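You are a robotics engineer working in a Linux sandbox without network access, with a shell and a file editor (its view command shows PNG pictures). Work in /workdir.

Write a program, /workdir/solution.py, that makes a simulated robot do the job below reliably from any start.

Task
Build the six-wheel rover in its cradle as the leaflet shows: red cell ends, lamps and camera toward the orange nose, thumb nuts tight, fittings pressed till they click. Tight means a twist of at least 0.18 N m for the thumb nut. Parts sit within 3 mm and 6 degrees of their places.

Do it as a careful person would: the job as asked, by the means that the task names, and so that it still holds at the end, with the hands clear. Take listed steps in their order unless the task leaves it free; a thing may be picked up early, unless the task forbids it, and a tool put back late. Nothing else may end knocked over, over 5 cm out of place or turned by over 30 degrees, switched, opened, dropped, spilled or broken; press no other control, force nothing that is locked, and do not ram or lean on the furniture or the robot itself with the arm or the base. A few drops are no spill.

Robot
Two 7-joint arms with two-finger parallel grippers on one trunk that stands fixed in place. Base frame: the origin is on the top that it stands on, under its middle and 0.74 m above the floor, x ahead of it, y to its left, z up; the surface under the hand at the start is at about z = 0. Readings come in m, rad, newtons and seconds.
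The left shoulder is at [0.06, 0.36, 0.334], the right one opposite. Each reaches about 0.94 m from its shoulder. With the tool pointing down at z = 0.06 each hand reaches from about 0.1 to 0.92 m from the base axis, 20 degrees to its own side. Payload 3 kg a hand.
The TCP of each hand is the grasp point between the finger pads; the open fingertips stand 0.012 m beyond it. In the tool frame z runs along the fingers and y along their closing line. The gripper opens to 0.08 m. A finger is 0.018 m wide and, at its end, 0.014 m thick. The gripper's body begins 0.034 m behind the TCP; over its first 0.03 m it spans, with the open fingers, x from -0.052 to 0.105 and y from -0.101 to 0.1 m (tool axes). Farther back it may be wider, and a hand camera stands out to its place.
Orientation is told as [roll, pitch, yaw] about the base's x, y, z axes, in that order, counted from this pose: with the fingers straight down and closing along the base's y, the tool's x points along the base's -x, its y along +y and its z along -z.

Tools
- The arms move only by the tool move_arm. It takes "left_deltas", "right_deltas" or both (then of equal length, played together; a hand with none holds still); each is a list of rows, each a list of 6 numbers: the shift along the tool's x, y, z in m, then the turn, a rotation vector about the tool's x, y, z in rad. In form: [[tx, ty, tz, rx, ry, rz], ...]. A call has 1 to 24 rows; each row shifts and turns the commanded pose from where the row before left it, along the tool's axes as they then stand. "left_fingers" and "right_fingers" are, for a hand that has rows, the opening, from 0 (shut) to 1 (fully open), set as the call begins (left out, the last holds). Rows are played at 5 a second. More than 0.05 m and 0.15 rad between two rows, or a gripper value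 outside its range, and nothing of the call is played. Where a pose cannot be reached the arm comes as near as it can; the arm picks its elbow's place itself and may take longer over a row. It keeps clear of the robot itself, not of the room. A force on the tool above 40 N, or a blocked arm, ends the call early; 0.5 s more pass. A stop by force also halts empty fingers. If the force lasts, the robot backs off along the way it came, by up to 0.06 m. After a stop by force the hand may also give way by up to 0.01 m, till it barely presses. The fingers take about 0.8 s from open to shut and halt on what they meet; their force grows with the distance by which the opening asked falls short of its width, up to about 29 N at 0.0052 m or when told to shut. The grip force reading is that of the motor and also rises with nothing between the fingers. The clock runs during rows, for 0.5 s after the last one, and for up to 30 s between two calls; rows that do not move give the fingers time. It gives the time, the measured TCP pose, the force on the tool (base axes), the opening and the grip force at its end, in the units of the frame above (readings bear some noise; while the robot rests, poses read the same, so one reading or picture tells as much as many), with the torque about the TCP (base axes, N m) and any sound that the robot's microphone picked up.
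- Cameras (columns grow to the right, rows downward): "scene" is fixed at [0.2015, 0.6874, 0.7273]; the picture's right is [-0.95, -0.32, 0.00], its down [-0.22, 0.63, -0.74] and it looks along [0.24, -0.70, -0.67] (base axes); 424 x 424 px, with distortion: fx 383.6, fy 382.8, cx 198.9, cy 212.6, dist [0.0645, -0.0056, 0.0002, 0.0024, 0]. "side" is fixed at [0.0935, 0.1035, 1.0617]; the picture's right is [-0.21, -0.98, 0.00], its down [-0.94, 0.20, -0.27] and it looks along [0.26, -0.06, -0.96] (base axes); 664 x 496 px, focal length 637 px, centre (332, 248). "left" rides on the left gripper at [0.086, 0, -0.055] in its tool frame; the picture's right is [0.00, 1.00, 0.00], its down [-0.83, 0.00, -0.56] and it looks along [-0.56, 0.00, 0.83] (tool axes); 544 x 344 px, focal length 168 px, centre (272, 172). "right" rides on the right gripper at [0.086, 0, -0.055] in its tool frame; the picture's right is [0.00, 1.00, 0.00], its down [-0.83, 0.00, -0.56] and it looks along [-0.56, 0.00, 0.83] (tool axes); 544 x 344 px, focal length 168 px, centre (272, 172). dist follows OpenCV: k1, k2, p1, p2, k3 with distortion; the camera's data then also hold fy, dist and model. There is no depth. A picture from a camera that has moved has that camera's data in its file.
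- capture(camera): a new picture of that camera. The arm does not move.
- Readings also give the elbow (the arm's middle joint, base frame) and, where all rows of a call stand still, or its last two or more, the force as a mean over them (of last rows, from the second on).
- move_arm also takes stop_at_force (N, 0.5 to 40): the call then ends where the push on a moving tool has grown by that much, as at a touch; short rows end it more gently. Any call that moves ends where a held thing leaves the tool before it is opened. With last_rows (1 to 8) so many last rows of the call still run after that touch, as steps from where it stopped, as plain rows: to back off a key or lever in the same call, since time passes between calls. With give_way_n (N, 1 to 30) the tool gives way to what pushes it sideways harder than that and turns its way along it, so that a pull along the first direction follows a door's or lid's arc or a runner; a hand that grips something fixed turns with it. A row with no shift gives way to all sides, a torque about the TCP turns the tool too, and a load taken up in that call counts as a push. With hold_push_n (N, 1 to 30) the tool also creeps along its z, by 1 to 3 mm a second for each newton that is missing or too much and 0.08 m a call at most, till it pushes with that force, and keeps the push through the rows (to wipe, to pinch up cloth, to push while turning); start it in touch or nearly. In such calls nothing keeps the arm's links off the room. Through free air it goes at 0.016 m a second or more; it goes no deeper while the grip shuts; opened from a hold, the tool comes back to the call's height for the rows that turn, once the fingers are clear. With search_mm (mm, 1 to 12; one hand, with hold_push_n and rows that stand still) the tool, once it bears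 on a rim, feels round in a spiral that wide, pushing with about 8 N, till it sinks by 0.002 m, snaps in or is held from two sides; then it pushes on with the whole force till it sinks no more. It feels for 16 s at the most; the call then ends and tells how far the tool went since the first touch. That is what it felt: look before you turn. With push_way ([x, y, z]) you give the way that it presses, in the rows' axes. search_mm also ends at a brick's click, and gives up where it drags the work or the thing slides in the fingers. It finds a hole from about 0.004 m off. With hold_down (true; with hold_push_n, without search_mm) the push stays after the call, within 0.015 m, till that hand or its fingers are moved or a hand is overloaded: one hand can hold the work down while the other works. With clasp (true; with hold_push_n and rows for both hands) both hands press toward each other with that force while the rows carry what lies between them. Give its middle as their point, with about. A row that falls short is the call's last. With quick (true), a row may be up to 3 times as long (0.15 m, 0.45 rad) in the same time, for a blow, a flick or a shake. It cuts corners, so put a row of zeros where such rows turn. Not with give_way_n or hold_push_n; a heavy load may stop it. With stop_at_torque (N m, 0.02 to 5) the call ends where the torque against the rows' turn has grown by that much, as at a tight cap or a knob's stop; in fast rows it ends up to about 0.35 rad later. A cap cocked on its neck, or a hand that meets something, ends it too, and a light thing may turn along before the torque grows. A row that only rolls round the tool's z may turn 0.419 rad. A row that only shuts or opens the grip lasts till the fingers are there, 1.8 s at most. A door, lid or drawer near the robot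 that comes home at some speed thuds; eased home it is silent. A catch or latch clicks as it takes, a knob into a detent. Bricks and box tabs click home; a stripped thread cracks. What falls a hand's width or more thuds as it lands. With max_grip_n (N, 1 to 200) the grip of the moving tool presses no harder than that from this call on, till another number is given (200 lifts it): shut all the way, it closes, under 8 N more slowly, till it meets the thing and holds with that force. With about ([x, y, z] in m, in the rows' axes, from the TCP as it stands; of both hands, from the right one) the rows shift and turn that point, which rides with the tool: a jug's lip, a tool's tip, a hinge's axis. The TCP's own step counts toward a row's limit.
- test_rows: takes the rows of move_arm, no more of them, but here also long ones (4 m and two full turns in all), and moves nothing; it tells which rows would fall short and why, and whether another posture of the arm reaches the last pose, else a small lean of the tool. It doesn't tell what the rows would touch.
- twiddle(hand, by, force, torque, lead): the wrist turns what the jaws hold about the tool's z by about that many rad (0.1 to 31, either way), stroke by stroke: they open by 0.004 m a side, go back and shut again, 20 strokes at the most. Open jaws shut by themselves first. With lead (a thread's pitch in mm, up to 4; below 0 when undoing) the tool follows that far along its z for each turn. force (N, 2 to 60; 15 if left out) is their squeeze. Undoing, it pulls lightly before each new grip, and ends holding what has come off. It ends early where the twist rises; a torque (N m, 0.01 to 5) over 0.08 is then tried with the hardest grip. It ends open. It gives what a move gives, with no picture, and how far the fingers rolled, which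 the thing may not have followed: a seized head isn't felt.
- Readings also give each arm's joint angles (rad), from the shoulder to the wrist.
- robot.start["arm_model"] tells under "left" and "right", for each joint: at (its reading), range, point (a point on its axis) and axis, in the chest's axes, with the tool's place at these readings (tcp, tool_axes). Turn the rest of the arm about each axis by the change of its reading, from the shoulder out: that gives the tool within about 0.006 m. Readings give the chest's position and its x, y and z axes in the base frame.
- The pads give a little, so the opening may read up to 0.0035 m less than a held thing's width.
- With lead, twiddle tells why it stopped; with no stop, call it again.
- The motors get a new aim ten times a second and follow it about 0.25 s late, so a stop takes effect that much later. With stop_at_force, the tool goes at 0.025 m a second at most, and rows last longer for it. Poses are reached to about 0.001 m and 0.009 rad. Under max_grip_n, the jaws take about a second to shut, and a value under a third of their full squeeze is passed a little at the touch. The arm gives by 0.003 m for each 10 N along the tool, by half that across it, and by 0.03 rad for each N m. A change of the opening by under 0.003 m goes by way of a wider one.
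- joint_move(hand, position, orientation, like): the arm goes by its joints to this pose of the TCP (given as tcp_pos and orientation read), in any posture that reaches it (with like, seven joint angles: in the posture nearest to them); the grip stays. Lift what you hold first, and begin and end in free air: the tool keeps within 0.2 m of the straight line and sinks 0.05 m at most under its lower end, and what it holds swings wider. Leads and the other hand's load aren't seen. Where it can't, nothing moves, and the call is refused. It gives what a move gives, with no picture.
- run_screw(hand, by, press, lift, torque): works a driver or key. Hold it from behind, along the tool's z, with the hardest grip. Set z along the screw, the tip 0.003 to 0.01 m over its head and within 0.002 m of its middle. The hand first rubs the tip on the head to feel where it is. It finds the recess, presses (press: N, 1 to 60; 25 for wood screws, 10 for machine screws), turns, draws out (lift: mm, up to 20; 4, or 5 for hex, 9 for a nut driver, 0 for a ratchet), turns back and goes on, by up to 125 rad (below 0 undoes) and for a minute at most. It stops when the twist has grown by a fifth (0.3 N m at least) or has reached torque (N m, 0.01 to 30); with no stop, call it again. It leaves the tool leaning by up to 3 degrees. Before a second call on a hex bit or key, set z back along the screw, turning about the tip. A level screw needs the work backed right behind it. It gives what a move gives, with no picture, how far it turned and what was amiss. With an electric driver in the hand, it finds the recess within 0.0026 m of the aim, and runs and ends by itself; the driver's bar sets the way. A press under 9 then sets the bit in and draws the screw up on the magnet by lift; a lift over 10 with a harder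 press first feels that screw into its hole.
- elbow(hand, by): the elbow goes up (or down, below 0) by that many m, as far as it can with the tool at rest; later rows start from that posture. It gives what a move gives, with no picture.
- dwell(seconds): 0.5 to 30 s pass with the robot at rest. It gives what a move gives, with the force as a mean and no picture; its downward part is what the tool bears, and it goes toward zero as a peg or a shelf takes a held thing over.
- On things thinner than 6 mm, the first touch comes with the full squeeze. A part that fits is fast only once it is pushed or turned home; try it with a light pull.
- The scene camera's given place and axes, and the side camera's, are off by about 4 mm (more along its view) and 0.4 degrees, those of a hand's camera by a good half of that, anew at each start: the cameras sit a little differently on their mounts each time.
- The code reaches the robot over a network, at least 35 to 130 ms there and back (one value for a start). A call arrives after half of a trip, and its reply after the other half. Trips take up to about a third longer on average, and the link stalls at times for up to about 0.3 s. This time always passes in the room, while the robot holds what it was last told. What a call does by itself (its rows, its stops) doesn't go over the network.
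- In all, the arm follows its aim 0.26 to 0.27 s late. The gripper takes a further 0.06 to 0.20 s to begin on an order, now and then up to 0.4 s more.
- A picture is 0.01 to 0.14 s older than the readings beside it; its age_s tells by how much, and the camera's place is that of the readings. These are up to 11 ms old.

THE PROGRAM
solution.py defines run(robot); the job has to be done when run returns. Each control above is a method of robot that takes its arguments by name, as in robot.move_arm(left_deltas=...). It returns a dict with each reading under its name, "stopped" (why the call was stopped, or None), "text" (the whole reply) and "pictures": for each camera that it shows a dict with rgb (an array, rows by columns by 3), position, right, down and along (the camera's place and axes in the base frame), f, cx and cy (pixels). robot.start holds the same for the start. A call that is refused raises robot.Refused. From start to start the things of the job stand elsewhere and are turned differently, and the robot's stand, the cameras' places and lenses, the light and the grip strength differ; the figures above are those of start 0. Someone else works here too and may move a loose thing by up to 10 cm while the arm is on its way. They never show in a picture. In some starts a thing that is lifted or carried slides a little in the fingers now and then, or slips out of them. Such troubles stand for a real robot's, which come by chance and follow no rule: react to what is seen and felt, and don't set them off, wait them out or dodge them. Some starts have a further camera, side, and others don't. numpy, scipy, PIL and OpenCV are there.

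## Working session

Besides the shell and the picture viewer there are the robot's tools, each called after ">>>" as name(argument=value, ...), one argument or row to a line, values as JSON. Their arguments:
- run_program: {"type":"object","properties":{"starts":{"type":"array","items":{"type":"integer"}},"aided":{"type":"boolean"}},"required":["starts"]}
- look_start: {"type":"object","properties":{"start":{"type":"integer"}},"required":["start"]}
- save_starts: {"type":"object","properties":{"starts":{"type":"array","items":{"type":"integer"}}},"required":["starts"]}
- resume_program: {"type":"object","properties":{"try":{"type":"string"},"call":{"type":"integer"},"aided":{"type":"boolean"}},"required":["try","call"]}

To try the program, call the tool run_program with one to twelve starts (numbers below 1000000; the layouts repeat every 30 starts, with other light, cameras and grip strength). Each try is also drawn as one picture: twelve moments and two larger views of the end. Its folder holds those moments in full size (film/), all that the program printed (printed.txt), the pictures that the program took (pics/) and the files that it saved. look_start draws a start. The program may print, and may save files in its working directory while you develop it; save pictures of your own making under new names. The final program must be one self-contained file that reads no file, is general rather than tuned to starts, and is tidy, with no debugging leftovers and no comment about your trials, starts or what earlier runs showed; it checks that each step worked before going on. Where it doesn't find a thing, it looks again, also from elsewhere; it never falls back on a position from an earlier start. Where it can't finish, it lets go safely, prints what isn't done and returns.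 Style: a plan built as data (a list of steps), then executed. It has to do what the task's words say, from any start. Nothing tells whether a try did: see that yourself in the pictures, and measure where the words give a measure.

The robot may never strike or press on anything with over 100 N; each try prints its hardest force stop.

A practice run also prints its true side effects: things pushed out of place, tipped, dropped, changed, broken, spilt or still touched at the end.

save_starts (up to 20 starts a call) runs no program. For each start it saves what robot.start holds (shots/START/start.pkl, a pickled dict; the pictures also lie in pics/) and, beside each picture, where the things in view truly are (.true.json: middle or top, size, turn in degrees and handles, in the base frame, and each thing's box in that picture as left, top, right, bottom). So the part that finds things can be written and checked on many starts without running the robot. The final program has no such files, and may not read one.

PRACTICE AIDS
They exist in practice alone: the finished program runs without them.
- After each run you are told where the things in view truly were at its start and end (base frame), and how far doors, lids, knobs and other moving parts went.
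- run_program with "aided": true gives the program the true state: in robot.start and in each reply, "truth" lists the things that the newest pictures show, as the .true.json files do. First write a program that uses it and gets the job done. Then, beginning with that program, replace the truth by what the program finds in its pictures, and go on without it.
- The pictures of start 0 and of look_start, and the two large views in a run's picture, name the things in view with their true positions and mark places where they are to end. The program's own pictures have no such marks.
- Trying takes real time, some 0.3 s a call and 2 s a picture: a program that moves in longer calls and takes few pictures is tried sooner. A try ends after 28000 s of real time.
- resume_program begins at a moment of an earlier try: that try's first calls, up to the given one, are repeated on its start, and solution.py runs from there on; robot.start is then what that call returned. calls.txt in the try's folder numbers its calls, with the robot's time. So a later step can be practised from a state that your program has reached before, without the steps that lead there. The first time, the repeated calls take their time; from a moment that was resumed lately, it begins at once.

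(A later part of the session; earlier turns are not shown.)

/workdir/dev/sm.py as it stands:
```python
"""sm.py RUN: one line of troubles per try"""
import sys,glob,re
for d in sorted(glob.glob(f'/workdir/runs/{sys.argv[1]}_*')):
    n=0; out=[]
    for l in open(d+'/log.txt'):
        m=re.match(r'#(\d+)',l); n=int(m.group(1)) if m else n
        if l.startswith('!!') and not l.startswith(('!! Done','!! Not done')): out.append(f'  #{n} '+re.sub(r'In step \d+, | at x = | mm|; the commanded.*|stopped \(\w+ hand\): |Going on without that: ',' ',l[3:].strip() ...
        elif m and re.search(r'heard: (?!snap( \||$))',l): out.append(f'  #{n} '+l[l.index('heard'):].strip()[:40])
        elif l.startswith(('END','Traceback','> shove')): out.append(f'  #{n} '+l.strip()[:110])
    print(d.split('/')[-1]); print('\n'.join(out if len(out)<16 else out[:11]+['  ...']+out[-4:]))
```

>>> run_program(
  starts=[21,26,29,7,8,17,22,24],
)

```text
start 21: the program ran to its end; ended at 1031 s after 583 calls; force stops 0; side effects: none; picture: runs/038_start21/film.png
truly, at the start (base frame, m): rover deck middle [0.495, 0.05, 0.036], turned -90.0 degrees; sample canister middle [0.296, -0.36, 0.017], turned -26.0 degrees; green cell middle [0.612, 0.288, 0.009], turned 46.0 degrees; green cell middle [0.458, 0.423, 0.019], turned 9.0 degrees; yellow wheel unit middle [0.313, 0.253, 0.039], turned -90.0 degrees; yellow wheel unit middle [0.444, 0.297, 0.039], turned 82.0 degrees; yellow wheel unit middle [0.245, 0.176, 0.039], turned 8.0 degrees; blue wheel unit middle [0.25, 0.028, 0.039], turned 47.0 degrees; blue wheel unit middle [0.243, -0.142, 0.039], turned -166.0 degrees; blue wheel unit middle [0.414, -0.234, 0.039], turned 50.0 degrees; headlamp bar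 middle [0.403, -0.159, 0.019], turned -86.0 degrees; rear bumper middle [0.281, -0.06, 0.018], turned 179.0 degrees; thumb nut middle [0.215, 0.29, 0.009], turned -169.0 degrees; thumb nut middle [0.491, 0.215, 0.017], turned -66.0 degrees; camera mast middle [0.5, -0.13, 0.055], turned -90.0 degrees; rover camera middle [0.275, -0.243, 0.021], turned -119.0 degrees
truly, at the end (base frame, m): rover deck middle [0.495, 0.05, 0.036], turned -90.0 degrees; sample canister middle [0.296, -0.36, 0.017], turned -26.0 degrees; green cell middle [0.633, 0.268, 0.009], turned 2.0 degrees; green cell middle [0.35, 0.01, 0.049], turned -90.0 degrees; yellow wheel unit middle [0.313, 0.253, 0.039], turned -90.0 degrees; yellow wheel unit middle [0.444, 0.297, 0.039], turned 82.0 degrees; yellow wheel unit middle [0.245, 0.176, 0.039], turned 8.0 degrees; blue wheel unit middle [0.25, 0.028, 0.039], turned 47.0 degrees; blue wheel unit middle [0.243, -0.142, 0.039], turned -166.0 degrees; blue wheel unit middle [0.414, -0.234, 0.039], turned 50.0 degrees; headlamp bar middle [0.403, -0.159, 0.019], turned -86.0 degrees; rear bumper middle [0.281, -0.06, 0.018], turned 179.0 degrees; thumb nut middle [0.215, 0.29, 0.009], turned -169.0 degrees; thumb nut middle [0.491, 0.215, 0.017], turned -66.0 degrees; camera mast middle [0.13, 0.093, 0.009], turned -91.0 degrees; rover camera middle [0.275, -0.243, 0.021], turned -119.0 degrees
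done 1 troubles 16 t=1031 cpu 149 mem 323 Giving up: step 2, cell at x = -40 mm does not succeed.

start 26: the program ran to its end; ended at 2158 s after 1041 calls; force stops 3, the hardest at 40 N; side effects: none; picture: runs/038_start26/film.png
truly, at the start (base frame, m): rover deck middle [0.495, 0.05, 0.036], turned -90.0 degrees; sample canister middle [0.584, -0.319, 0.017], turned 117.0 degrees; green cell middle [0.415, 0.291, 0.019], turned -90.0 degrees; green cell middle [0.256, 0.327, 0.019], turned 66.0 degrees; yellow wheel unit middle [0.123, 0.065, 0.025], turned -26.0 degrees; yellow wheel unit middle [0.578, 0.359, 0.026], turned -130.0 degrees; yellow wheel unit middle [0.259, 0.212, 0.039], turned 2.0 degrees; blue wheel unit middle [0.161, -0.105, 0.025], turned -79.0 degrees; blue wheel unit middle [0.419, -0.144, 0.039], turned 108.0 degrees; blue wheel unit middle [0.487, -0.264, 0.039], turned 12.0 degrees; headlamp bar middle [0.277, 0.098, 0.019], turned -6.0 degrees; rear bumper middle [0.416, 0.154, 0.018], turned -20.0 degrees; thumb nut middle [0.406, 0.419, 0.017], turned -171.0 degrees; thumb nut middle [0.255, 0.396, 0.017], turned 164.0 degrees; camera mast middle [0.5, -0.13, 0.055], turned -90.0 degrees; rover camera middle [0.508, -0.358, 0.011], turned -167.0 degrees
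truly, at the end (base frame, m): rover deck middle [0.35, 0.051, 0.079], turned -89.0 degrees; sample canister middle [0.323, -0.01, 0.083], turned 69.0 degrees; green cell middle [0.35, 0.09, 0.049], turned -90.0 degrees; green cell middle [0.35, 0.01, 0.049], turned -89.0 degrees; yellow wheel unit middle [0.302, 0.12, 0.048], turned -89.0 degrees; yellow wheel unit middle [0.303, 0.05, 0.048], turned -90.0 degrees; yellow wheel unit middle [0.303, -0.02, 0.048], turned -89.0 degrees; blue wheel unit middle [0.398, 0.05, 0.048], turned -90.0 degrees; blue wheel unit middle [0.397, 0.12, 0.048], turned -92.0 degrees; blue wheel unit middle [0.398, -0.019, 0.048], turned -90.0 degrees; headlamp bar middle [0.351, -0.078, 0.057], turned -90.0 degrees; rear bumper middle [0.349, 0.178, 0.056], turned -90.0 degrees; thumb nut middle [0.351, -0.046, 0.074], turned -164.0 degrees; thumb nut middle [0.349, 0.146, 0.074], turned 165.0 degrees; camera mast middle [0.378, -0.011, 0.112], turned -90.0 degrees; rover camera middle [0.378, -0.011, 0.16], turned -89.0 degrees
done 19 troubles 17 t=2158 cpu 198 mem 366

start 29: the program ran to its end; ended at 1146 s after 757 calls; force stops 0; side effects: none; picture: runs/038_start29/film.png
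truly, at the start (base frame, m): rover deck middle [0.445, -0.1, 0.036], turned -90.0 degrees; sample canister middle [0.21, -0.23, 0.027], turned 6.0 degrees; green cell middle [0.416, 0.198, 0.019], turned 2.0 degrees; green cell middle [0.206, -0.077, 0.019], turned -17.0 degrees; yellow wheel unit middle [0.189, 0.226, 0.039], turned -110.0 degrees; yellow wheel unit middle [0.318, 0.112, 0.033], turned 56.0 degrees; yellow wheel unit middle [0.09, 0.065, 0.029], turned -172.0 degrees; blue wheel unit middle [0.21, -0.41, 0.039], turned -112.0 degrees; blue wheel unit middle [0.298, -0.448, 0.039], turned -119.0 degrees; blue wheel unit middle [0.199, -0.159, 0.039], turned -148.0 degrees; headlamp bar middle [0.161, -0.277, 0.016], turned -71.0 degrees; rear bumper middle [0.526, 0.218, 0.008], turned 142.0 degrees; thumb nut middle [0.434, 0.056, 0.017], turned -176.0 degrees; thumb nut middle [0.43, 0.272, 0.017], turned 19.0 degrees; camera mast middle [0.45, -0.28, 0.055], turned -90.0 degrees; rover camera middle [0.399, -0.281, 0.021], turned -91.0 degrees
truly, at the end (base frame, m): rover deck middle [0.445, -0.1, 0.036], turned -90.0 degrees; sample canister middle [0.232, -0.311, 0.027], turned 17.0 degrees; green cell middle [0.3, -0.06, 0.049], turned -90.0 degrees; green cell middle [0.3, -0.14, 0.049], turned -90.0 degrees; yellow wheel unit middle [0.252, -0.03, 0.048], turned -90.0 degrees; yellow wheel unit middle [0.252, -0.17, 0.048], turned -90.0 degrees; yellow wheel unit middle [0.252, -0.099, 0.048], turned -91.0 degrees; blue wheel unit middle [0.347, -0.1, 0.048], turned -90.0 degrees; blue wheel unit middle [0.347, -0.029, 0.048], turned -89.0 degrees; blue wheel unit middle [0.347, -0.169, 0.048], turned -90.0 degrees; headlamp bar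 middle [0.128, -0.126, 0.009], turned -90.0 degrees; rear bumper middle [0.526, 0.218, 0.008], turned 142.0 degrees; thumb nut middle [0.434, 0.056, 0.017], turned -176.0 degrees; thumb nut middle [0.43, 0.272, 0.017], turned 19.0 degrees; camera mast middle [0.45, -0.28, 0.055], turned -90.0 degrees; rover camera middle [0.379, -0.35, 0.021], turned -119.0 degrees
done 8 troubles 131 t=1146 cpu 185 mem 376 Giving up: step 5, bumper at x = -128 mm does not succeed.

start 7: the program ran to its end; ended at 1296 s after 617 calls; force stops 0; side effects: none; picture: runs/038_start7/film.png
truly, at the start (base frame, m): rover deck middle [0.495, -0.05, 0.036], turned -90.0 degrees; sample canister middle [0.397, -0.226, 0.027], turned -169.0 degrees; green cell middle [0.487, 0.268, 0.019], turned -127.0 degrees; green cell middle [0.583, 0.29, 0.009], turned -81.0 degrees; yellow wheel unit middle [0.236, 0.266, 0.039], turned 45.0 degrees; yellow wheel unit middle [0.396, 0.267, 0.039], turned 90.0 degrees; yellow wheel unit middle [0.238, 0.121, 0.039], turned -39.0 degrees; blue wheel unit middle [0.407, -0.289, 0.039], turned 114.0 degrees; blue wheel unit middle [0.337, -0.325, 0.039], turned -90.0 degrees; blue wheel unit middle [0.142, -0.235, 0.023], turned -138.0 degrees; headlamp bar middle [0.269, -0.348, 0.019], turned -85.0 degrees; rear bumper middle [0.268, -0.038, 0.018], turned 164.0 degrees; thumb nut middle [0.401, 0.132, 0.017], turned -3.0 degrees; thumb nut middle [0.584, 0.216, 0.007], turned -20.0 degrees; camera mast middle [0.5, -0.23, 0.055], turned -90.0 degrees; rover camera middle [0.552, -0.332, 0.019], turned 87.0 degrees
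truly, at the end (base frame, m): rover deck middle [0.35, -0.05, 0.079], turned -90.0 degrees; sample canister middle [0.323, -0.11, 0.083], turned -172.0 degrees; green cell middle [0.349, -0.009, 0.049], turned -90.0 degrees; green cell middle [0.35, -0.089, 0.049], turned -90.0 degrees; yellow wheel unit middle [0.302, -0.049, 0.048], turned -90.0 degrees; yellow wheel unit middle [0.302, -0.12, 0.048], turned -90.0 degrees; yellow wheel unit middle [0.302, 0.021, 0.048], turned -90.0 degrees; blue wheel unit middle [0.397, 0.021, 0.048], turned -90.0 degrees; blue wheel unit middle [0.397, -0.119, 0.048], turned -90.0 degrees; blue wheel unit middle [0.397, -0.049, 0.048], turned -90.0 degrees; headlamp bar middle [0.35, -0.177, 0.057], turned -90.0 degrees; rear bumper middle [0.349, 0.079, 0.056], turned 90.0 degrees; thumb nut middle [0.35, -0.145, 0.074], turned -31.0 degrees; thumb nut middle [0.349, 0.047, 0.074], turned -55.0 degrees; camera mast middle [0.378, -0.112, 0.112], turned -90.0 degrees; rover camera middle [0.378, -0.112, 0.16], turned -90.0 degrees
done 19 troubles 0 t=1296 cpu 93 mem 323

start 8: the program ran to its end; ended at 1538 s after 755 calls; force stops 0; side effects: none; picture: runs/038_start8/film.png
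truly, at the start (base frame, m): rover deck middle [0.495, 0.05, 0.036], turned -90.0 degrees; sample canister middle [0.38, -0.227, 0.027], turned 97.0 degrees; green cell middle [0.456, 0.21, 0.019], turned -107.0 degrees; green cell middle [0.556, 0.317, 0.016], turned 15.0 degrees; yellow wheel unit middle [0.187, 0.301, 0.025], turned 76.0 degrees; yellow wheel unit middle [0.37, 0.323, 0.039], turned 79.0 degrees; yellow wheel unit middle [0.23, 0.394, 0.039], turned 61.0 degrees; blue wheel unit middle [0.235, -0.177, 0.039], turned 106.0 degrees; blue wheel unit middle [0.176, -0.071, 0.023], turned -105.0 degrees; blue wheel unit middle [0.238, -0.354, 0.023], turned -84.0 degrees; headlamp bar middle [0.235, 0.079, 0.019], turned -44.0 degrees; rear bumper middle [0.413, 0.143, 0.018], turned -5.0 degrees; thumb nut middle [0.394, 0.406, 0.017], turned -87.0 degrees; thumb nut middle [0.394, 0.255, 0.017], turned -112.0 degrees; camera mast middle [0.5, -0.13, 0.055], turned -90.0 degrees; rover camera middle [0.361, -0.297, 0.021], turned -20.0 degrees
truly, at the end (base frame, m): rover deck middle [0.349, 0.05, 0.079], turned -90.0 degrees; sample canister middle [0.322, -0.009, 0.083], turned 96.0 degrees; green cell middle [0.35, 0.01, 0.049], turned -89.0 degrees; green cell middle [0.35, 0.09, 0.049], turned -90.0 degrees; yellow wheel unit middle [0.302, 0.12, 0.048], turned -90.0 degrees; yellow wheel unit middle [0.302, -0.02, 0.048], turned -91.0 degrees; yellow wheel unit middle [0.302, 0.05, 0.048], turned -90.0 degrees; blue wheel unit middle [0.397, -0.02, 0.048], turned -91.0 degrees; blue wheel unit middle [0.397, 0.05, 0.048], turned -90.0 degrees; blue wheel unit middle [0.397, 0.12, 0.048], turned -91.0 degrees; headlamp bar middle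 [0.35, -0.078, 0.057], turned -90.0 degrees; rear bumper middle [0.349, 0.178, 0.056], turned -90.0 degrees; thumb nut middle [0.35, 0.146, 0.074], turned -66.0 degrees; thumb nut middle [0.35, -0.046, 0.074], turned -129.0 degrees; camera mast middle [0.377, -0.011, 0.112], turned -90.0 degrees; rover camera middle [0.377, -0.011, 0.16], turned -90.0 degrees
done 19 troubles 2 t=1538 cpu 126 mem 319

start 17: the program ran to its end; ended at 1422 s after 686 calls; force stops 0; side effects: none; picture: runs/038_start17/film.png
truly, at the start (base frame, m): rover deck middle [0.495, 0.1, 0.036], turned -90.0 degrees; sample canister middle [0.358, -0.087, 0.027], turned -33.0 degrees; green cell middle [0.236, 0.268, 0.019], turned -61.0 degrees; green cell middle [0.482, 0.275, 0.019], turned -161.0 degrees; yellow wheel unit middle [0.313, 0.303, 0.039], turned -90.0 degrees; yellow wheel unit middle [0.168, 0.443, 0.023], turned 56.0 degrees; yellow wheel unit middle [0.497, 0.376, 0.039], turned 178.0 degrees; blue wheel unit middle [0.572, -0.28, 0.024], turned -56.0 degrees; blue wheel unit middle [0.179, -0.101, 0.023], turned -114.0 degrees; blue wheel unit middle [0.267, -0.199, 0.039], turned 77.0 degrees; headlamp bar middle [0.362, -0.262, 0.019], turned -24.0 degrees; rear bumper middle [0.373, 0.404, 0.018], turned -151.0 degrees; thumb nut middle [0.269, 0.193, 0.017], turned -171.0 degrees; thumb nut middle [0.596, 0.438, 0.007], turned 150.0 degrees; camera mast middle [0.5, -0.08, 0.055], turned -90.0 degrees; rover camera middle [0.432, -0.303, 0.011], turned 61.0 degrees
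truly, at the end (base frame, m): rover deck middle [0.35, 0.099, 0.079], turned -91.0 degrees; sample canister middle [0.322, 0.04, 0.083], turned -33.0 degrees; green cell middle [0.35, 0.06, 0.049], turned -90.0 degrees; green cell middle [0.35, 0.14, 0.049], turned -91.0 degrees; yellow wheel unit middle [0.302, 0.03, 0.048], turned -90.0 degrees; yellow wheel unit middle [0.302, 0.1, 0.048], turned -90.0 degrees; yellow wheel unit middle [0.303, 0.17, 0.048], turned -91.0 degrees; blue wheel unit middle [0.398, 0.169, 0.048], turned -90.0 degrees; blue wheel unit middle [0.397, 0.099, 0.048], turned -91.0 degrees; blue wheel unit middle [0.397, 0.029, 0.048], turned -91.0 degrees; headlamp bar middle [0.349, -0.028, 0.057], turned -92.0 degrees; rear bumper middle [0.351, 0.228, 0.056], turned 89.0 degrees; thumb nut middle [0.351, 0.196, 0.074], turned 162.0 degrees; thumb nut middle [0.349, 0.004, 0.074], turned 127.0 degrees; camera mast middle [0.377, 0.037, 0.112], turned -91.0 degrees; rover camera middle [0.377, 0.037, 0.16], turned -91.0 degrees
done 19 troubles 3 t=1422 cpu 109 mem 321

start 22: the program ran to its end; ended at 1681 s after 847 calls; force stops 0; side effects: none; picture: runs/038_start22/film.png
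truly, at the start (base frame, m): rover deck middle [0.495, -0.05, 0.036], turned -90.0 degrees; sample canister middle [0.198, -0.19, 0.012], turned 89.0 degrees; green cell middle [0.229, 0.098, 0.019], turned -76.0 degrees; green cell middle [0.404, 0.111, 0.019], turned 113.0 degrees; yellow wheel unit middle [0.254, -0.059, 0.039], turned -11.0 degrees; yellow wheel unit middle [0.544, 0.29, 0.029], turned 83.0 degrees; yellow wheel unit middle [0.24, 0.264, 0.039], turned 93.0 degrees; blue wheel unit middle [0.236, -0.35, 0.039], turned -67.0 degrees; blue wheel unit middle [0.567, -0.362, 0.024], turned -81.0 degrees; blue wheel unit middle [0.32, -0.46, 0.023], turned 71.0 degrees; headlamp bar middle [0.565, -0.447, 0.009], turned 142.0 degrees; rear bumper middle [0.377, 0.274, 0.018], turned 0.0 degrees; thumb nut middle [0.59, 0.227, 0.007], turned 176.0 degrees; thumb nut middle [0.542, 0.205, 0.017], turned 139.0 degrees; camera mast middle [0.5, -0.23, 0.055], turned -90.0 degrees; rover camera middle [0.364, -0.442, 0.018], turned 32.0 degrees
truly, at the end (base frame, m): rover deck middle [0.349, -0.049, 0.079], turned -90.0 degrees; sample canister middle [0.322, -0.109, 0.083], turned -111.0 degrees; green cell middle [0.35, -0.089, 0.049], turned -90.0 degrees; green cell middle [0.35, -0.009, 0.049], turned -90.0 degrees; yellow wheel unit middle [0.302, 0.021, 0.048], turned -90.0 degrees; yellow wheel unit middle [0.302, -0.119, 0.048], turned -90.0 degrees; yellow wheel unit middle [0.302, -0.049, 0.048], turned -90.0 degrees; blue wheel unit middle [0.397, 0.021, 0.048], turned -90.0 degrees; blue wheel unit middle [0.397, -0.119, 0.048], turned -91.0 degrees; blue wheel unit middle [0.397, -0.05, 0.048], turned -92.0 degrees; headlamp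 bar middle [0.349, -0.177, 0.057], turned -89.0 degrees; rear bumper middle [0.35, 0.079, 0.056], turned 90.0 degrees; thumb nut middle [0.35, 0.047, 0.074], turned 160.0 degrees; thumb nut middle [0.35, -0.145, 0.074], turned 67.0 degrees; camera mast middle [0.377, -0.111, 0.112], turned 90.0 degrees; rover camera middle [0.377, -0.111, 0.16], turned -90.0 degrees
done 19 troubles 19 t=1680 cpu 121 mem 399

start 24: the program ran to its end; ended at 1498 s after 769 calls; force stops 0; side effects: none; picture: runs/038_start24/film.png
truly, at the start (base frame, m): rover deck middle [0.495, 0.05, 0.036], turned -90.0 degrees; sample canister middle [0.263, -0.246, 0.027], turned 38.0 degrees; green cell middle [0.207, 0.257, 0.015], turned 166.0 degrees; green cell middle [0.599, 0.452, 0.009], turned -29.0 degrees; yellow wheel unit middle [0.579, 0.299, 0.023], turned -103.0 degrees; yellow wheel unit middle [0.272, 0.386, 0.039], turned 161.0 degrees; yellow wheel unit middle [0.419, 0.393, 0.039], turned 137.0 degrees; blue wheel unit middle [0.42, -0.214, 0.039], turned -95.0 degrees; blue wheel unit middle [0.175, -0.042, 0.023], turned -149.0 degrees; blue wheel unit middle [0.353, -0.393, 0.023], turned -50.0 degrees; headlamp bar middle [0.403, -0.107, 0.019], turned 77.0 degrees; rear bumper middle [0.211, 0.038, 0.014], turned -26.0 degrees; thumb nut middle [0.51, 0.213, 0.017], turned -51.0 degrees; thumb nut middle [0.247, 0.113, 0.017], turned -124.0 degrees; camera mast middle [0.5, -0.13, 0.055], turned -90.0 degrees; rover camera middle [0.408, -0.349, 0.016], turned -17.0 degrees
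truly, at the end (base frame, m): rover deck middle [0.35, 0.05, 0.079], turned -90.0 degrees; sample canister middle [0.322, -0.009, 0.083], turned 36.0 degrees; green cell middle [0.35, 0.01, 0.049], turned -91.0 degrees; green cell middle [0.35, 0.09, 0.049], turned -91.0 degrees; yellow wheel unit middle [0.303, 0.051, 0.048], turned -90.0 degrees; yellow wheel unit middle [0.303, 0.121, 0.048], turned -91.0 degrees; yellow wheel unit middle [0.302, -0.019, 0.048], turned -90.0 degrees; blue wheel unit middle [0.397, -0.02, 0.048], turned -91.0 degrees; blue wheel unit middle [0.398, 0.12, 0.048], turned -90.0 degrees; blue wheel unit middle [0.398, 0.05, 0.048], turned -91.0 degrees; headlamp bar middle [0.349, -0.078, 0.057], turned -90.0 degrees; rear bumper middle [0.351, 0.178, 0.056], turned 90.0 degrees; thumb nut middle [0.35, -0.046, 0.074], turned -65.0 degrees; thumb nut middle [0.351, 0.146, 0.074], turned -173.0 degrees; camera mast middle [0.378, -0.012, 0.112], turned -90.0 degrees; rover camera middle [0.378, -0.012, 0.16], turned -90.0 degrees
done 19 troubles 3 t=1498 cpu 107 mem 319
```

```bash
cd /workdir; python dev/sm.py 038 | cut -c1-170 | head -100; cat v/dead1.log
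```

```text
038_start17
  #190  blue wheel 0 : the blue wheel is no longer where it was.
  #200  blue wheel 0 : the blue wheel is not where it was.
  #489  thumb nut -96 : the fingers did not get down to the thumb nut.
  #686 END done 19 troubles 3 t=1422 cpu 109 mem 321
038_start21
  #82  cell 40 : the fingers did not get down to the cell.
  #97 heard: thud | stopped (left hand): the h
  #97  cell 40 : the left hand was stopped ( the held thing left the tool 
  #135 > shove cell left c=3.15 tilt 33 w=0.0 g=[-73, 13, 26] at [-248, 308, 0] up [ 0.   -0.1   0.99] [-9, 22, 0]
  #150 > shove cell left c=3.95 tilt 47 w=0.0 g=[-59, 19, 27] at [-244, 295, 1] up [-0.01 -0.26  0.97] [-9, 22, 0]
  #163 > shove cell left c=3.56 tilt 17 w=0.0 g=[-34, 24, 18] at [-238, 292, 0] up [0.   0.11 0.99] [0, 24, 0]
  #176 > shove cell left c=7.22 tilt 33 w=0.0 g=[-57, 19, 25] at [-246, 306, 0] up [ 0.   -0.07  1.  ] [-9, 22, 0]
  #191 > shove cell left c=9.31 tilt 33 w=0.0 g=[-46, 17, 25] at [-235, 302, 0] up [-0.   -0.06  1.  ] [0, 24, 0]
  #209 > shove cell left c=25.84 tilt 33 w=0.0 g=[30, 51, 16] at [-221, 280, 0] up [-0.    0.17  0.99] [24, 0, 0]
  #223 > shove cell left c=26.24 tilt 33 w=0.0 g=[45, 44, 10] at [-221, 277, 1] up [-0.02  0.34  0.94] [14, -6, 0]
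  #256  cell -40 : the cell cannot be got at.
  ...
  #554  cell -40 : the mast is not where it was.
  #573  cell -40 : the cell cannot be got at.
  #573 Giving up: step 2, cell -40  does not succeed.
  #583 END done 1 troubles 16 t=1031 cpu 149 mem 323 Giving up: step 2, cell at x = -40 mm does not succeed.
038_start22
  #107  cell -40 : the right hand was stopped ( the held thing left the tool 
  #139  cell -40 : there is no free way for the left hand.
  #155  cell -40 : the right hand did not arrive (right hand out of reach, approached as far as the arm can: row 14 (row 14: the arm woul
  #176  cell -40 : the right hand did not arrive (right hand out of reach, approached as far as the arm can: row 10 (row 10: the arm woul
  #195  cell -40 : the left hand did not arrive (left hand out of reach, approached as far as the arm can: row 1 (row 1: the arm would me
  #218  cell -40 : the cell cannot be got at.
  #230  the left hand did not arrive (left hand out of reach, approached as far as the arm can: row 2 (row 2: the arm would meet the robo
  #244  cell -40 : the left hand did not arrive (left hand out of reach, approached as far as the arm can: row 12 (row 12: the arm would 
  #244  there is no free way for the left hand.
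  #244  there is no free way for the left hand.
  #244  there is no free way for the left hand.
  ...
  #323  cell -40 : the left hand did not arrive (left hand out of reach, approached as far as the arm can: row 3 (row 3: joint 4 at its e
  #325  cell -40 : the left hand did not arrive (left hand out of reach, approached as far as the arm can: row 3 (row 3: joint 4 at its e
  #327  cell -40 : the left hand did not arrive (left hand out of reach, approached as far as the arm can: row 3 (row 3: joint 4 at its e
  #847 END done 19 troubles 19 t=1680 cpu 121 mem 399
038_start24
  #233  blue wheel 0 : the left hand was stopped ( the held thing left the tool 
  #348  yellow wheel 0 : the left hand did not arrive (stopped in row 2 (left hand): the held thing left the tool 
  #398  yellow wheel 0 : something is in the way where the yellow wheel was to be put down.
  #744 heard: snap, pop | stopped in row 5 (rig
  #769 END done 19 troubles 3 t=1498 cpu 107 mem 319
038_start26
  #378  bumper -128 : the bumper is not where it was.
  #392  bumper -128 : the bumper is not where it was.
  #444  bumper -128 : the bumper is not where it was.
  #469  bumper -128 : the bumper is not where it was.
  #483  bumper -128 : the bumper is not where it was.
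  #503  bumper -128 : the bumper is not where it was.
  #546  bumper -128 : the bumper is not where it was.
  #571  the right hand did not arrive (right hand out of reach, approached as far as the arm can: row 6 (row 6: the arm would meet the ot
  #581  the left hand did not arrive (left hand out of reach, approached as far as the arm can: row 16 (row 16: the arm would meet the ro
  #592  bumper -128 : the bumper is not where it was.
  #613  bumper -128 : the bumper is not where it was.
  ...
  #641  bumper -128 : the left hand did not arrive (stopped in row 2 (left hand): the force on the tool changed by as much as was asked 
  #652  bumper -128 : the left hand did not arrive (stopped in row 2 (left hand): the force on the tool changed by as much as was asked 
  #809 > shove thumb nut right c=9.10 tilt 17 w=0.0 g=[48, -4, -5] at [-363, -78, 24] up [-0.01  0.02 -1.  ] [-17, 17
  #1041 END done 19 troubles 17 t=2158 cpu 198 mem 366
038_start29
  #207  blue wheel 0 : the right hand was stopped ( the held thing left the tool 
  #271  yellow wheel 70 : the fingers did not get down to the lamp bar.
  #287  yellow wheel 70 : the fingers did not get down to the lamp bar.
  #303  yellow wheel 70 : the fingers did not get down to the lamp bar.
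  #388  the left hand did not arrive (left hand out of reach, approached as far as the arm can: row 12 (row 12: the arm would meet the ro
  #390  the left hand was stopped ( the arm was blocked (arm near the robot's body) 
  #479  yellow wheel 0 : the right hand was stopped ( the held thing left the tool 
  #523  the right hand did not arrive (right hand out of reach, approached as far as the arm can: row 13 (row 13: the arm would meet the 
  #525  the right hand did not arrive (right hand out of reach, approached as far as the arm can: row 1 (row 1: the arm would meet the ro
  #527  the right hand did not arrive (right hand out of reach, approached as far as the arm can: row 1 (row 1: the arm would meet the ro
  #527  no camera gets to look there.
  ...
  #756  there is no free way for the right hand.
  #756  bumper -128 : no camera gets to look there.
  #756 Giving up: step 5, bumper -128  does not succeed.
  #757 END done 8 troubles 131 t=1146 cpu 185 mem 376 Giving up: step 5, bumper at x = -128 mm does not succeed.
038_start7
  #617 END done 19 troubles 0 t=1296 cpu 93 mem 323
038_start8
  #305 > shove yellow wheel right c=1.81 tilt 33 w=0.0 g=[50, 80, 7] at [-379, -105, 28] up [ 0.16 -0.01  0.99] [-39,
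  #321  yellow wheel -70 : the yellow wheel is not where it was.
  #404 > shove yellow wheel left c=3.03 tilt 47 w=0.0 g=[-31, 149, -86] at [-431, -179, 10] up [-0.01  0.75  0.66] [-
  #429  yellow wheel 0 : the yellow wheel is not where it was.
  #755 END done 19 troubles 2 t=1538 cpu 126 mem 319
```

```bash
cd /workdir && wc -l src/* && ls runs | tail -12 && ls dev v
```

```text
      0 src/__pycache__
      6 src/head.txt
    336 src/s10_planning.py
    189 src/s11_handling.py
    170 src/s12_job.py
    243 src/s1_geometry.py
    149 src/s2_models.py
    193 src/s3_vision.py
    199 src/s4_arm.py
    123 src/s5_room.py
    196 src/s6_motion.py
    205 src/s7_kinds.py
    244 src/s8_finding.py
    274 src/s9_scene.py
   2527 totalwc: src/__pycache__: Is a directory
```

```bash
cd /workdir && cat src/s6_motion.py
```

```text
from s5_room import *  # SECTION

# ======================================================================================
# Getting about.
# ======================================================================================

SIGHT_LINE = unit([0, -0.2, 1])     # in the camera's frame: well clear of the fingers
SHORTEST_STRETCH, LONGEST_STRETCH = 240.0, 810.0
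CAREFUL_STEP, GUARD = 20.0, 8.0     # near things: a row's length, and the force that ends a move
DETOURS = np.array(list(itertools.product((0, 80, -80, 160), (0, 110), (20, 80, 180))))    # ahead, to the arm's own side, up
PARKED = np.array([0, -1.1, 0, 2.3, 0, 1.9, 0])     # the hand is high up, and the shoulder shows the table its narrow side
HAND_BALLS = np.array([(0, 0, -63, 52), (0, 77, -57, 26), (0, -77, -57, 26), (90, 0, -70, 18), (0, 40, 6, 10), (0, -40, 6, 10),
                       (0, 0, -140, 52), (0, 0, -230, 58)])     # middles in the tool frame, and radii


def tool_pose(p, yaw=0.0, pitch=0.0):
    """A tool that points down with its camera toward the robot, then pitched and turned by so many degrees."""
    return pose(p, rot(Z * (90 + yaw) * DEG) @ rot(Y * pitch * DEG) @ TOOL_DOWN)


def to_segment(points, a, b):
    along = ((points - a) @ (b - a) / np.sum((b - a) ** 2)).clip(0, 1)
    return np.linalg.norm(points - a - along[..., None] * (b - a), axis=-1)


class Mover:
    """Takes the hands through the free air, one at a time while the other waits aside."""

    def __init__(self, robot, hands, scene):
        self.robot, self.hands, self.scene = robot, hands, scene
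        self.parked = set()
        self.barred, self.misses = [], []   # poses that a hand did not get to, and those at which it got no hold

    def park(self, hand):
        if hand not in self.parked:
            self.travel(hand, hand.base @ hand.arm.forward(PARKED[None])[2][0], PARKED, alone=False)
            self.parked.add(hand)

    def travel(self, hand, goal, joints=None, alone=True):
        """Takes the hand to the goal, over all that stands between."""
        if alone:
            for other in self.hands:
                if other is not hand:
                    self.park(other)
        self.parked.discard(hand)
        try:
            self.cross_over(hand, goal, hand.reach(goal[None])[0][0] if joints is None else joints)
        except Trouble:
            if not hand.slipped:
                self.barred.append((hand, goal))
            raise

    def cross_over(self, hand, goal, joints):
        def care(tool, relief):
            return {'stop_at_force': GUARD} if relief.clearance(tool[None], points)[0] < 0 else {'step': CAREFUL_STEP}

        room, points = self.scene.room(), hand.points()
        direct = (gap(hand.pose, goal)[0] < 130 and np.abs(joints - hand.joints).max() < 0.5
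                  and room.easy.clearance(between(hand.pose, goal, np.linspace(0, 1, 14)), points).min() > 0)
        if not direct:
            start, end = (self.above(hand, t, max(0, 3 - room.aloft.clearance(t[None], points)[0])) for t in (hand.pose, goal))
            if gap(start, hand.pose)[0] > 2:
                self.glide(hand, [start], **care(hand.pose, room.easy))
            self.swing(hand, self.route(hand, room, hand.joints, hand.reach(end[None], joints)[0][0]))
        if gap(hand.pose, goal)[0] > 4:
            self.glide(hand, [goal], **care(goal, room.wide))

    def glide(self, hand, waypoints, **options):
        """A move that has to arrive; if it does not, the hand goes back the way it came."""
        poses = hand.divided(waypoints, ROW_SHIFT)
        if not hand.move(waypoints, **options):
            trouble = Trouble(f'the {hand.name} hand did not arrive ({hand.stopped})')
            shifts, turns = gap(np.array(poses), hand.pose)
            if not hand.slipped:
                hand.move(poses[:max(1, np.argmin(shifts + 200 * turns))][::-1], stop_at_force=GUARD)
            raise trouble

    def swing(self, hand, postures):
        """Moves the joints evenly through the postures; if the robot will not, the tool takes the same way by rows."""
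        stages = [postures[0]] + [stage for leg in itertools.pairwise(postures) for stage in self.stages(hand, *leg)]
        for k, joints in enumerate(stages[1:]):
            if not hand.swing(joints):
                path = np.concatenate([np.linspace(*leg, 7)[1:] for leg in itertools.pairwise(stages[k:])])
                return self.glide(hand, hand.base @ hand.arm.forward(path)[2])
            if hand.stopped:
                raise Trouble(f'the {hand.name} hand was stopped ({hand.stopped})')

    def stages(self, hand, first, last):
        """Divides a move of the joints till the tool keeps near a straight line; else the robot picks a way of its own."""
        path = np.linspace(first, last, 15)
        points = hand.arm.forward(path)[2][:, :3, 3]
        off_line = points - np.linspace(points[0], points[-1], 15)
        if np.linalg.norm(off_line, axis=1).max() > 140 or (points[:, 2] < points[[0, -1], 2].min() - 35).any():
            return self.stages(hand, first, path[7]) + self.stages(hand, path[7], last)
        return [last]

    def route(self, hand, room, first, last):
        """Postures from the first to the last, between which neither the hand, its load nor the arm comes near anything."""
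        def spares(path):
            over_things = room.aloft.clearance(hand.base @ hand.arm.forward(path)[2], points)
            return np.c_[over_things, room.limb_clearance(hand, path), self.spare_in_posture(hand, path) - 15]

        def is_free(a, b):
            spare = spares(np.linspace(a, b, 25))
            return (spare > np.linspace(*spare[[0, -1]].clip(max=0), 25) - 6).all()

        points = hand.points()
        if is_free(first, last):
            return [first, last]
        seeds = np.repeat(np.linspace(first, last, 3), len(DETOURS), 0)
        detours = np.tile(DETOURS * (1, np.sign(hand.arm.points[0, 1]), 1), (3, 1))
        vias, reached = hand.arm.inverse(pose(detours) @ hand.arm.forward(seeds)[2], seeds)
        postures = np.r_[[first, last], vias[reached & (spares(vias).min(1) > 0)]]
        efforts = 0.6 + np.linalg.norm(postures[:, None] - postures, axis=2)
        queue, visited = [(0.0, 0.0, [0])], set()
        while queue:
            _, effort, way = heapq.heappop(queue)
            if way[-1] not in visited and (len(way) == 1 or is_free(*postures[way[-2:]])):
                if way[-1] == 1:
                    return postures[way]
                visited.add(way[-1])
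                for k, more in enumerate(effort + efforts[way[-1]]):
                    heapq.heappush(queue, (more + efforts[k, 1] * (k != 1), more, way + [k]))
        raise Trouble(f'there is no free way for the {hand.name} hand')

    def posture_cost(self, hand, room, tools):
        """How awkward each pose is for the arm (infinite if it cannot take it), and the joint angles for it."""
        cost, joints = np.full(len(tools), np.inf), np.zeros((len(tools), 7))
        local = inv(hand.base) @ tools
        near = np.nonzero((hand.arm.stretch(local) < LONGEST_STRETCH) & (self.spare_room(hand, local) > 0))[0]
        if len(near):
            joints[near], reached = hand.reach(tools[near])
            spares = np.array([hand.arm.room(joints[near]) / 0.35, self.spare_in_posture(hand, joints[near]) / 25,
                               room.limb_clearance(hand, joints[near]) / 25])
            cost[near] = np.where(reached & (spares.min(0) > 0), 0.8 * ((1 - spares).clip(0) ** 2).sum(0), np.inf)
        for barred_hand, barred in self.barred:
            if barred_hand is hand:
                shift, turn = gap(barred, tools)
                cost += 3 * np.exp(-(shift / 90) ** 2 - (turn / 0.4) ** 2)
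        return np.where(cost < 5, cost, np.inf), joints

    def spare_room(self, hand, tools, arm_balls=()):
        """How much nearer the robot lets a hand, and balls on its arm, come to the arms' feet, columns and
        shoulders and to the pole between them.  All in the robot's base frame."""
        balls = np.concatenate([apply(tools, HAND_BALLS[:, :3]), *arm_balls], 1)
        radii, own = np.r_[HAND_BALLS[:, 3], [55] * len(arm_balls)], hand.arm.points[0]
        other, flat = own * (1, -1, 1), np.array([1, 1, 0])
        capsules = [(shoulder * flat + 62 * Z, shoulder * flat + 113 * Z, 111) for shoulder in (own, other)]
        capsules += [(own * flat, own, 90), (other * flat, other, 80), (other - 80 * Y, other + 80 * Y, 75), (35 * X, 340 * Z - 75 * X, 38)]
        spares = [(to_segment(balls, a, b) - radius - radii).min(1) for a, b, radius in capsules]
        return np.min(spares + [hand.arm.stretch(tools) - SHORTEST_STRETCH], 0)

    def spare_in_posture(self, hand, joints):
        points, axes, tools = hand.arm.forward(joints)
        wrist = [points[:, 5:6] + 60 * side * axes[:, 5:6] for side in BOTH]
        forearm = [points[:, 3:4] + f * (points[:, 5:6] - points[:, 3:4]) for f in (0, 0.3, 0.55, 0.8)]
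        return self.spare_room(hand, tools, wrist + forearm)

    def above(self, hand, tool, height):
        """The pose so much higher, and as much farther from the nearer foot as that takes."""
        local = inv(hand.base) @ tool
        foot = hand.arm.points[0] * (1, np.sign(local[1, 3] * hand.arm.points[0, 1]), 0)
        away = unit((local[:3, 3] - foot) * (1, 1, 0))
        poses = shifted(local, np.r_[[0 * Z], height * Z + np.outer(np.arange(0, 1.2 * height + 1, 3), away)])
        spare = self.spare_room(hand, poses)
        return hand.base @ poses[1 + np.argmax(spare[1:].clip(max=min(spare[0], 15)))]

    def look_at(self, point, distance, hands, subject=None, seen_from=(), slant=0.0):
        """A picture of the point from about that distance and slant, from another side than those given."""
        for _ in range(3):
            hand, tool, joints = self.vantage(point, distance, hands, subject, seen_from, slant)
            with noting_trouble():
                self.travel(hand, tool, joints)
                return hand.look()
        raise Trouble('no camera gets to look there')

    def vantage(self, point, distance, hands, subject, seen_from, slant):
        ways = np.array([tool_pose((0, 0, 0), yaw, pitch) for yaw in range(0, 360, 30) for pitch in (-40, -20, 0, 23, 45)])
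        options = []
        for hand in hands:
            room, cameras = self.scene.room(), ways @ hand.mount
            sights = np.tile(cameras[:, :3, :3] @ SIGHT_LINE, (2, 1))
            lengths = np.repeat([distance, 1.35 * distance], len(ways))
            tools = pose(point - lengths[:, None] * sights - np.tile(cameras[:, :3, 3], (2, 1))) @ np.tile(ways, (2, 1, 1))
            cost, joints = self.posture_cost(hand, room, tools)
            cost[room.wide.clearance(tools, hand.points()) < 0] = np.inf
            on_the_way = point - np.linspace(12, distance, 40)[:, None, None] * sights
            cost += 1.5 * (on_the_way[..., 2] < self.scene.room(subject).tight.at(on_the_way)).any(0)
            cost += 0.4 * (lengths > distance) + 1.5 * (np.arccos(-sights[:, 2].clip(-1, 1)) - slant * DEG) ** 2
            cost += 0.12 * np.abs(joints - hand.joints).max(1) + 0.3 * (hand in self.parked)
            for eye in seen_from:
                cost += 1.5 * np.exp(-(np.linalg.norm(sights - unit(point - eye), axis=1) / 0.5) ** 2)
            options += [(c, hand, t, q) for c, t, q in zip(cost, tools, joints) if np.isfinite(c)]
        if not options:
            raise Trouble('no camera can be brought to look there')
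        return min(options, key=lambda option: option[0])[1:]
```

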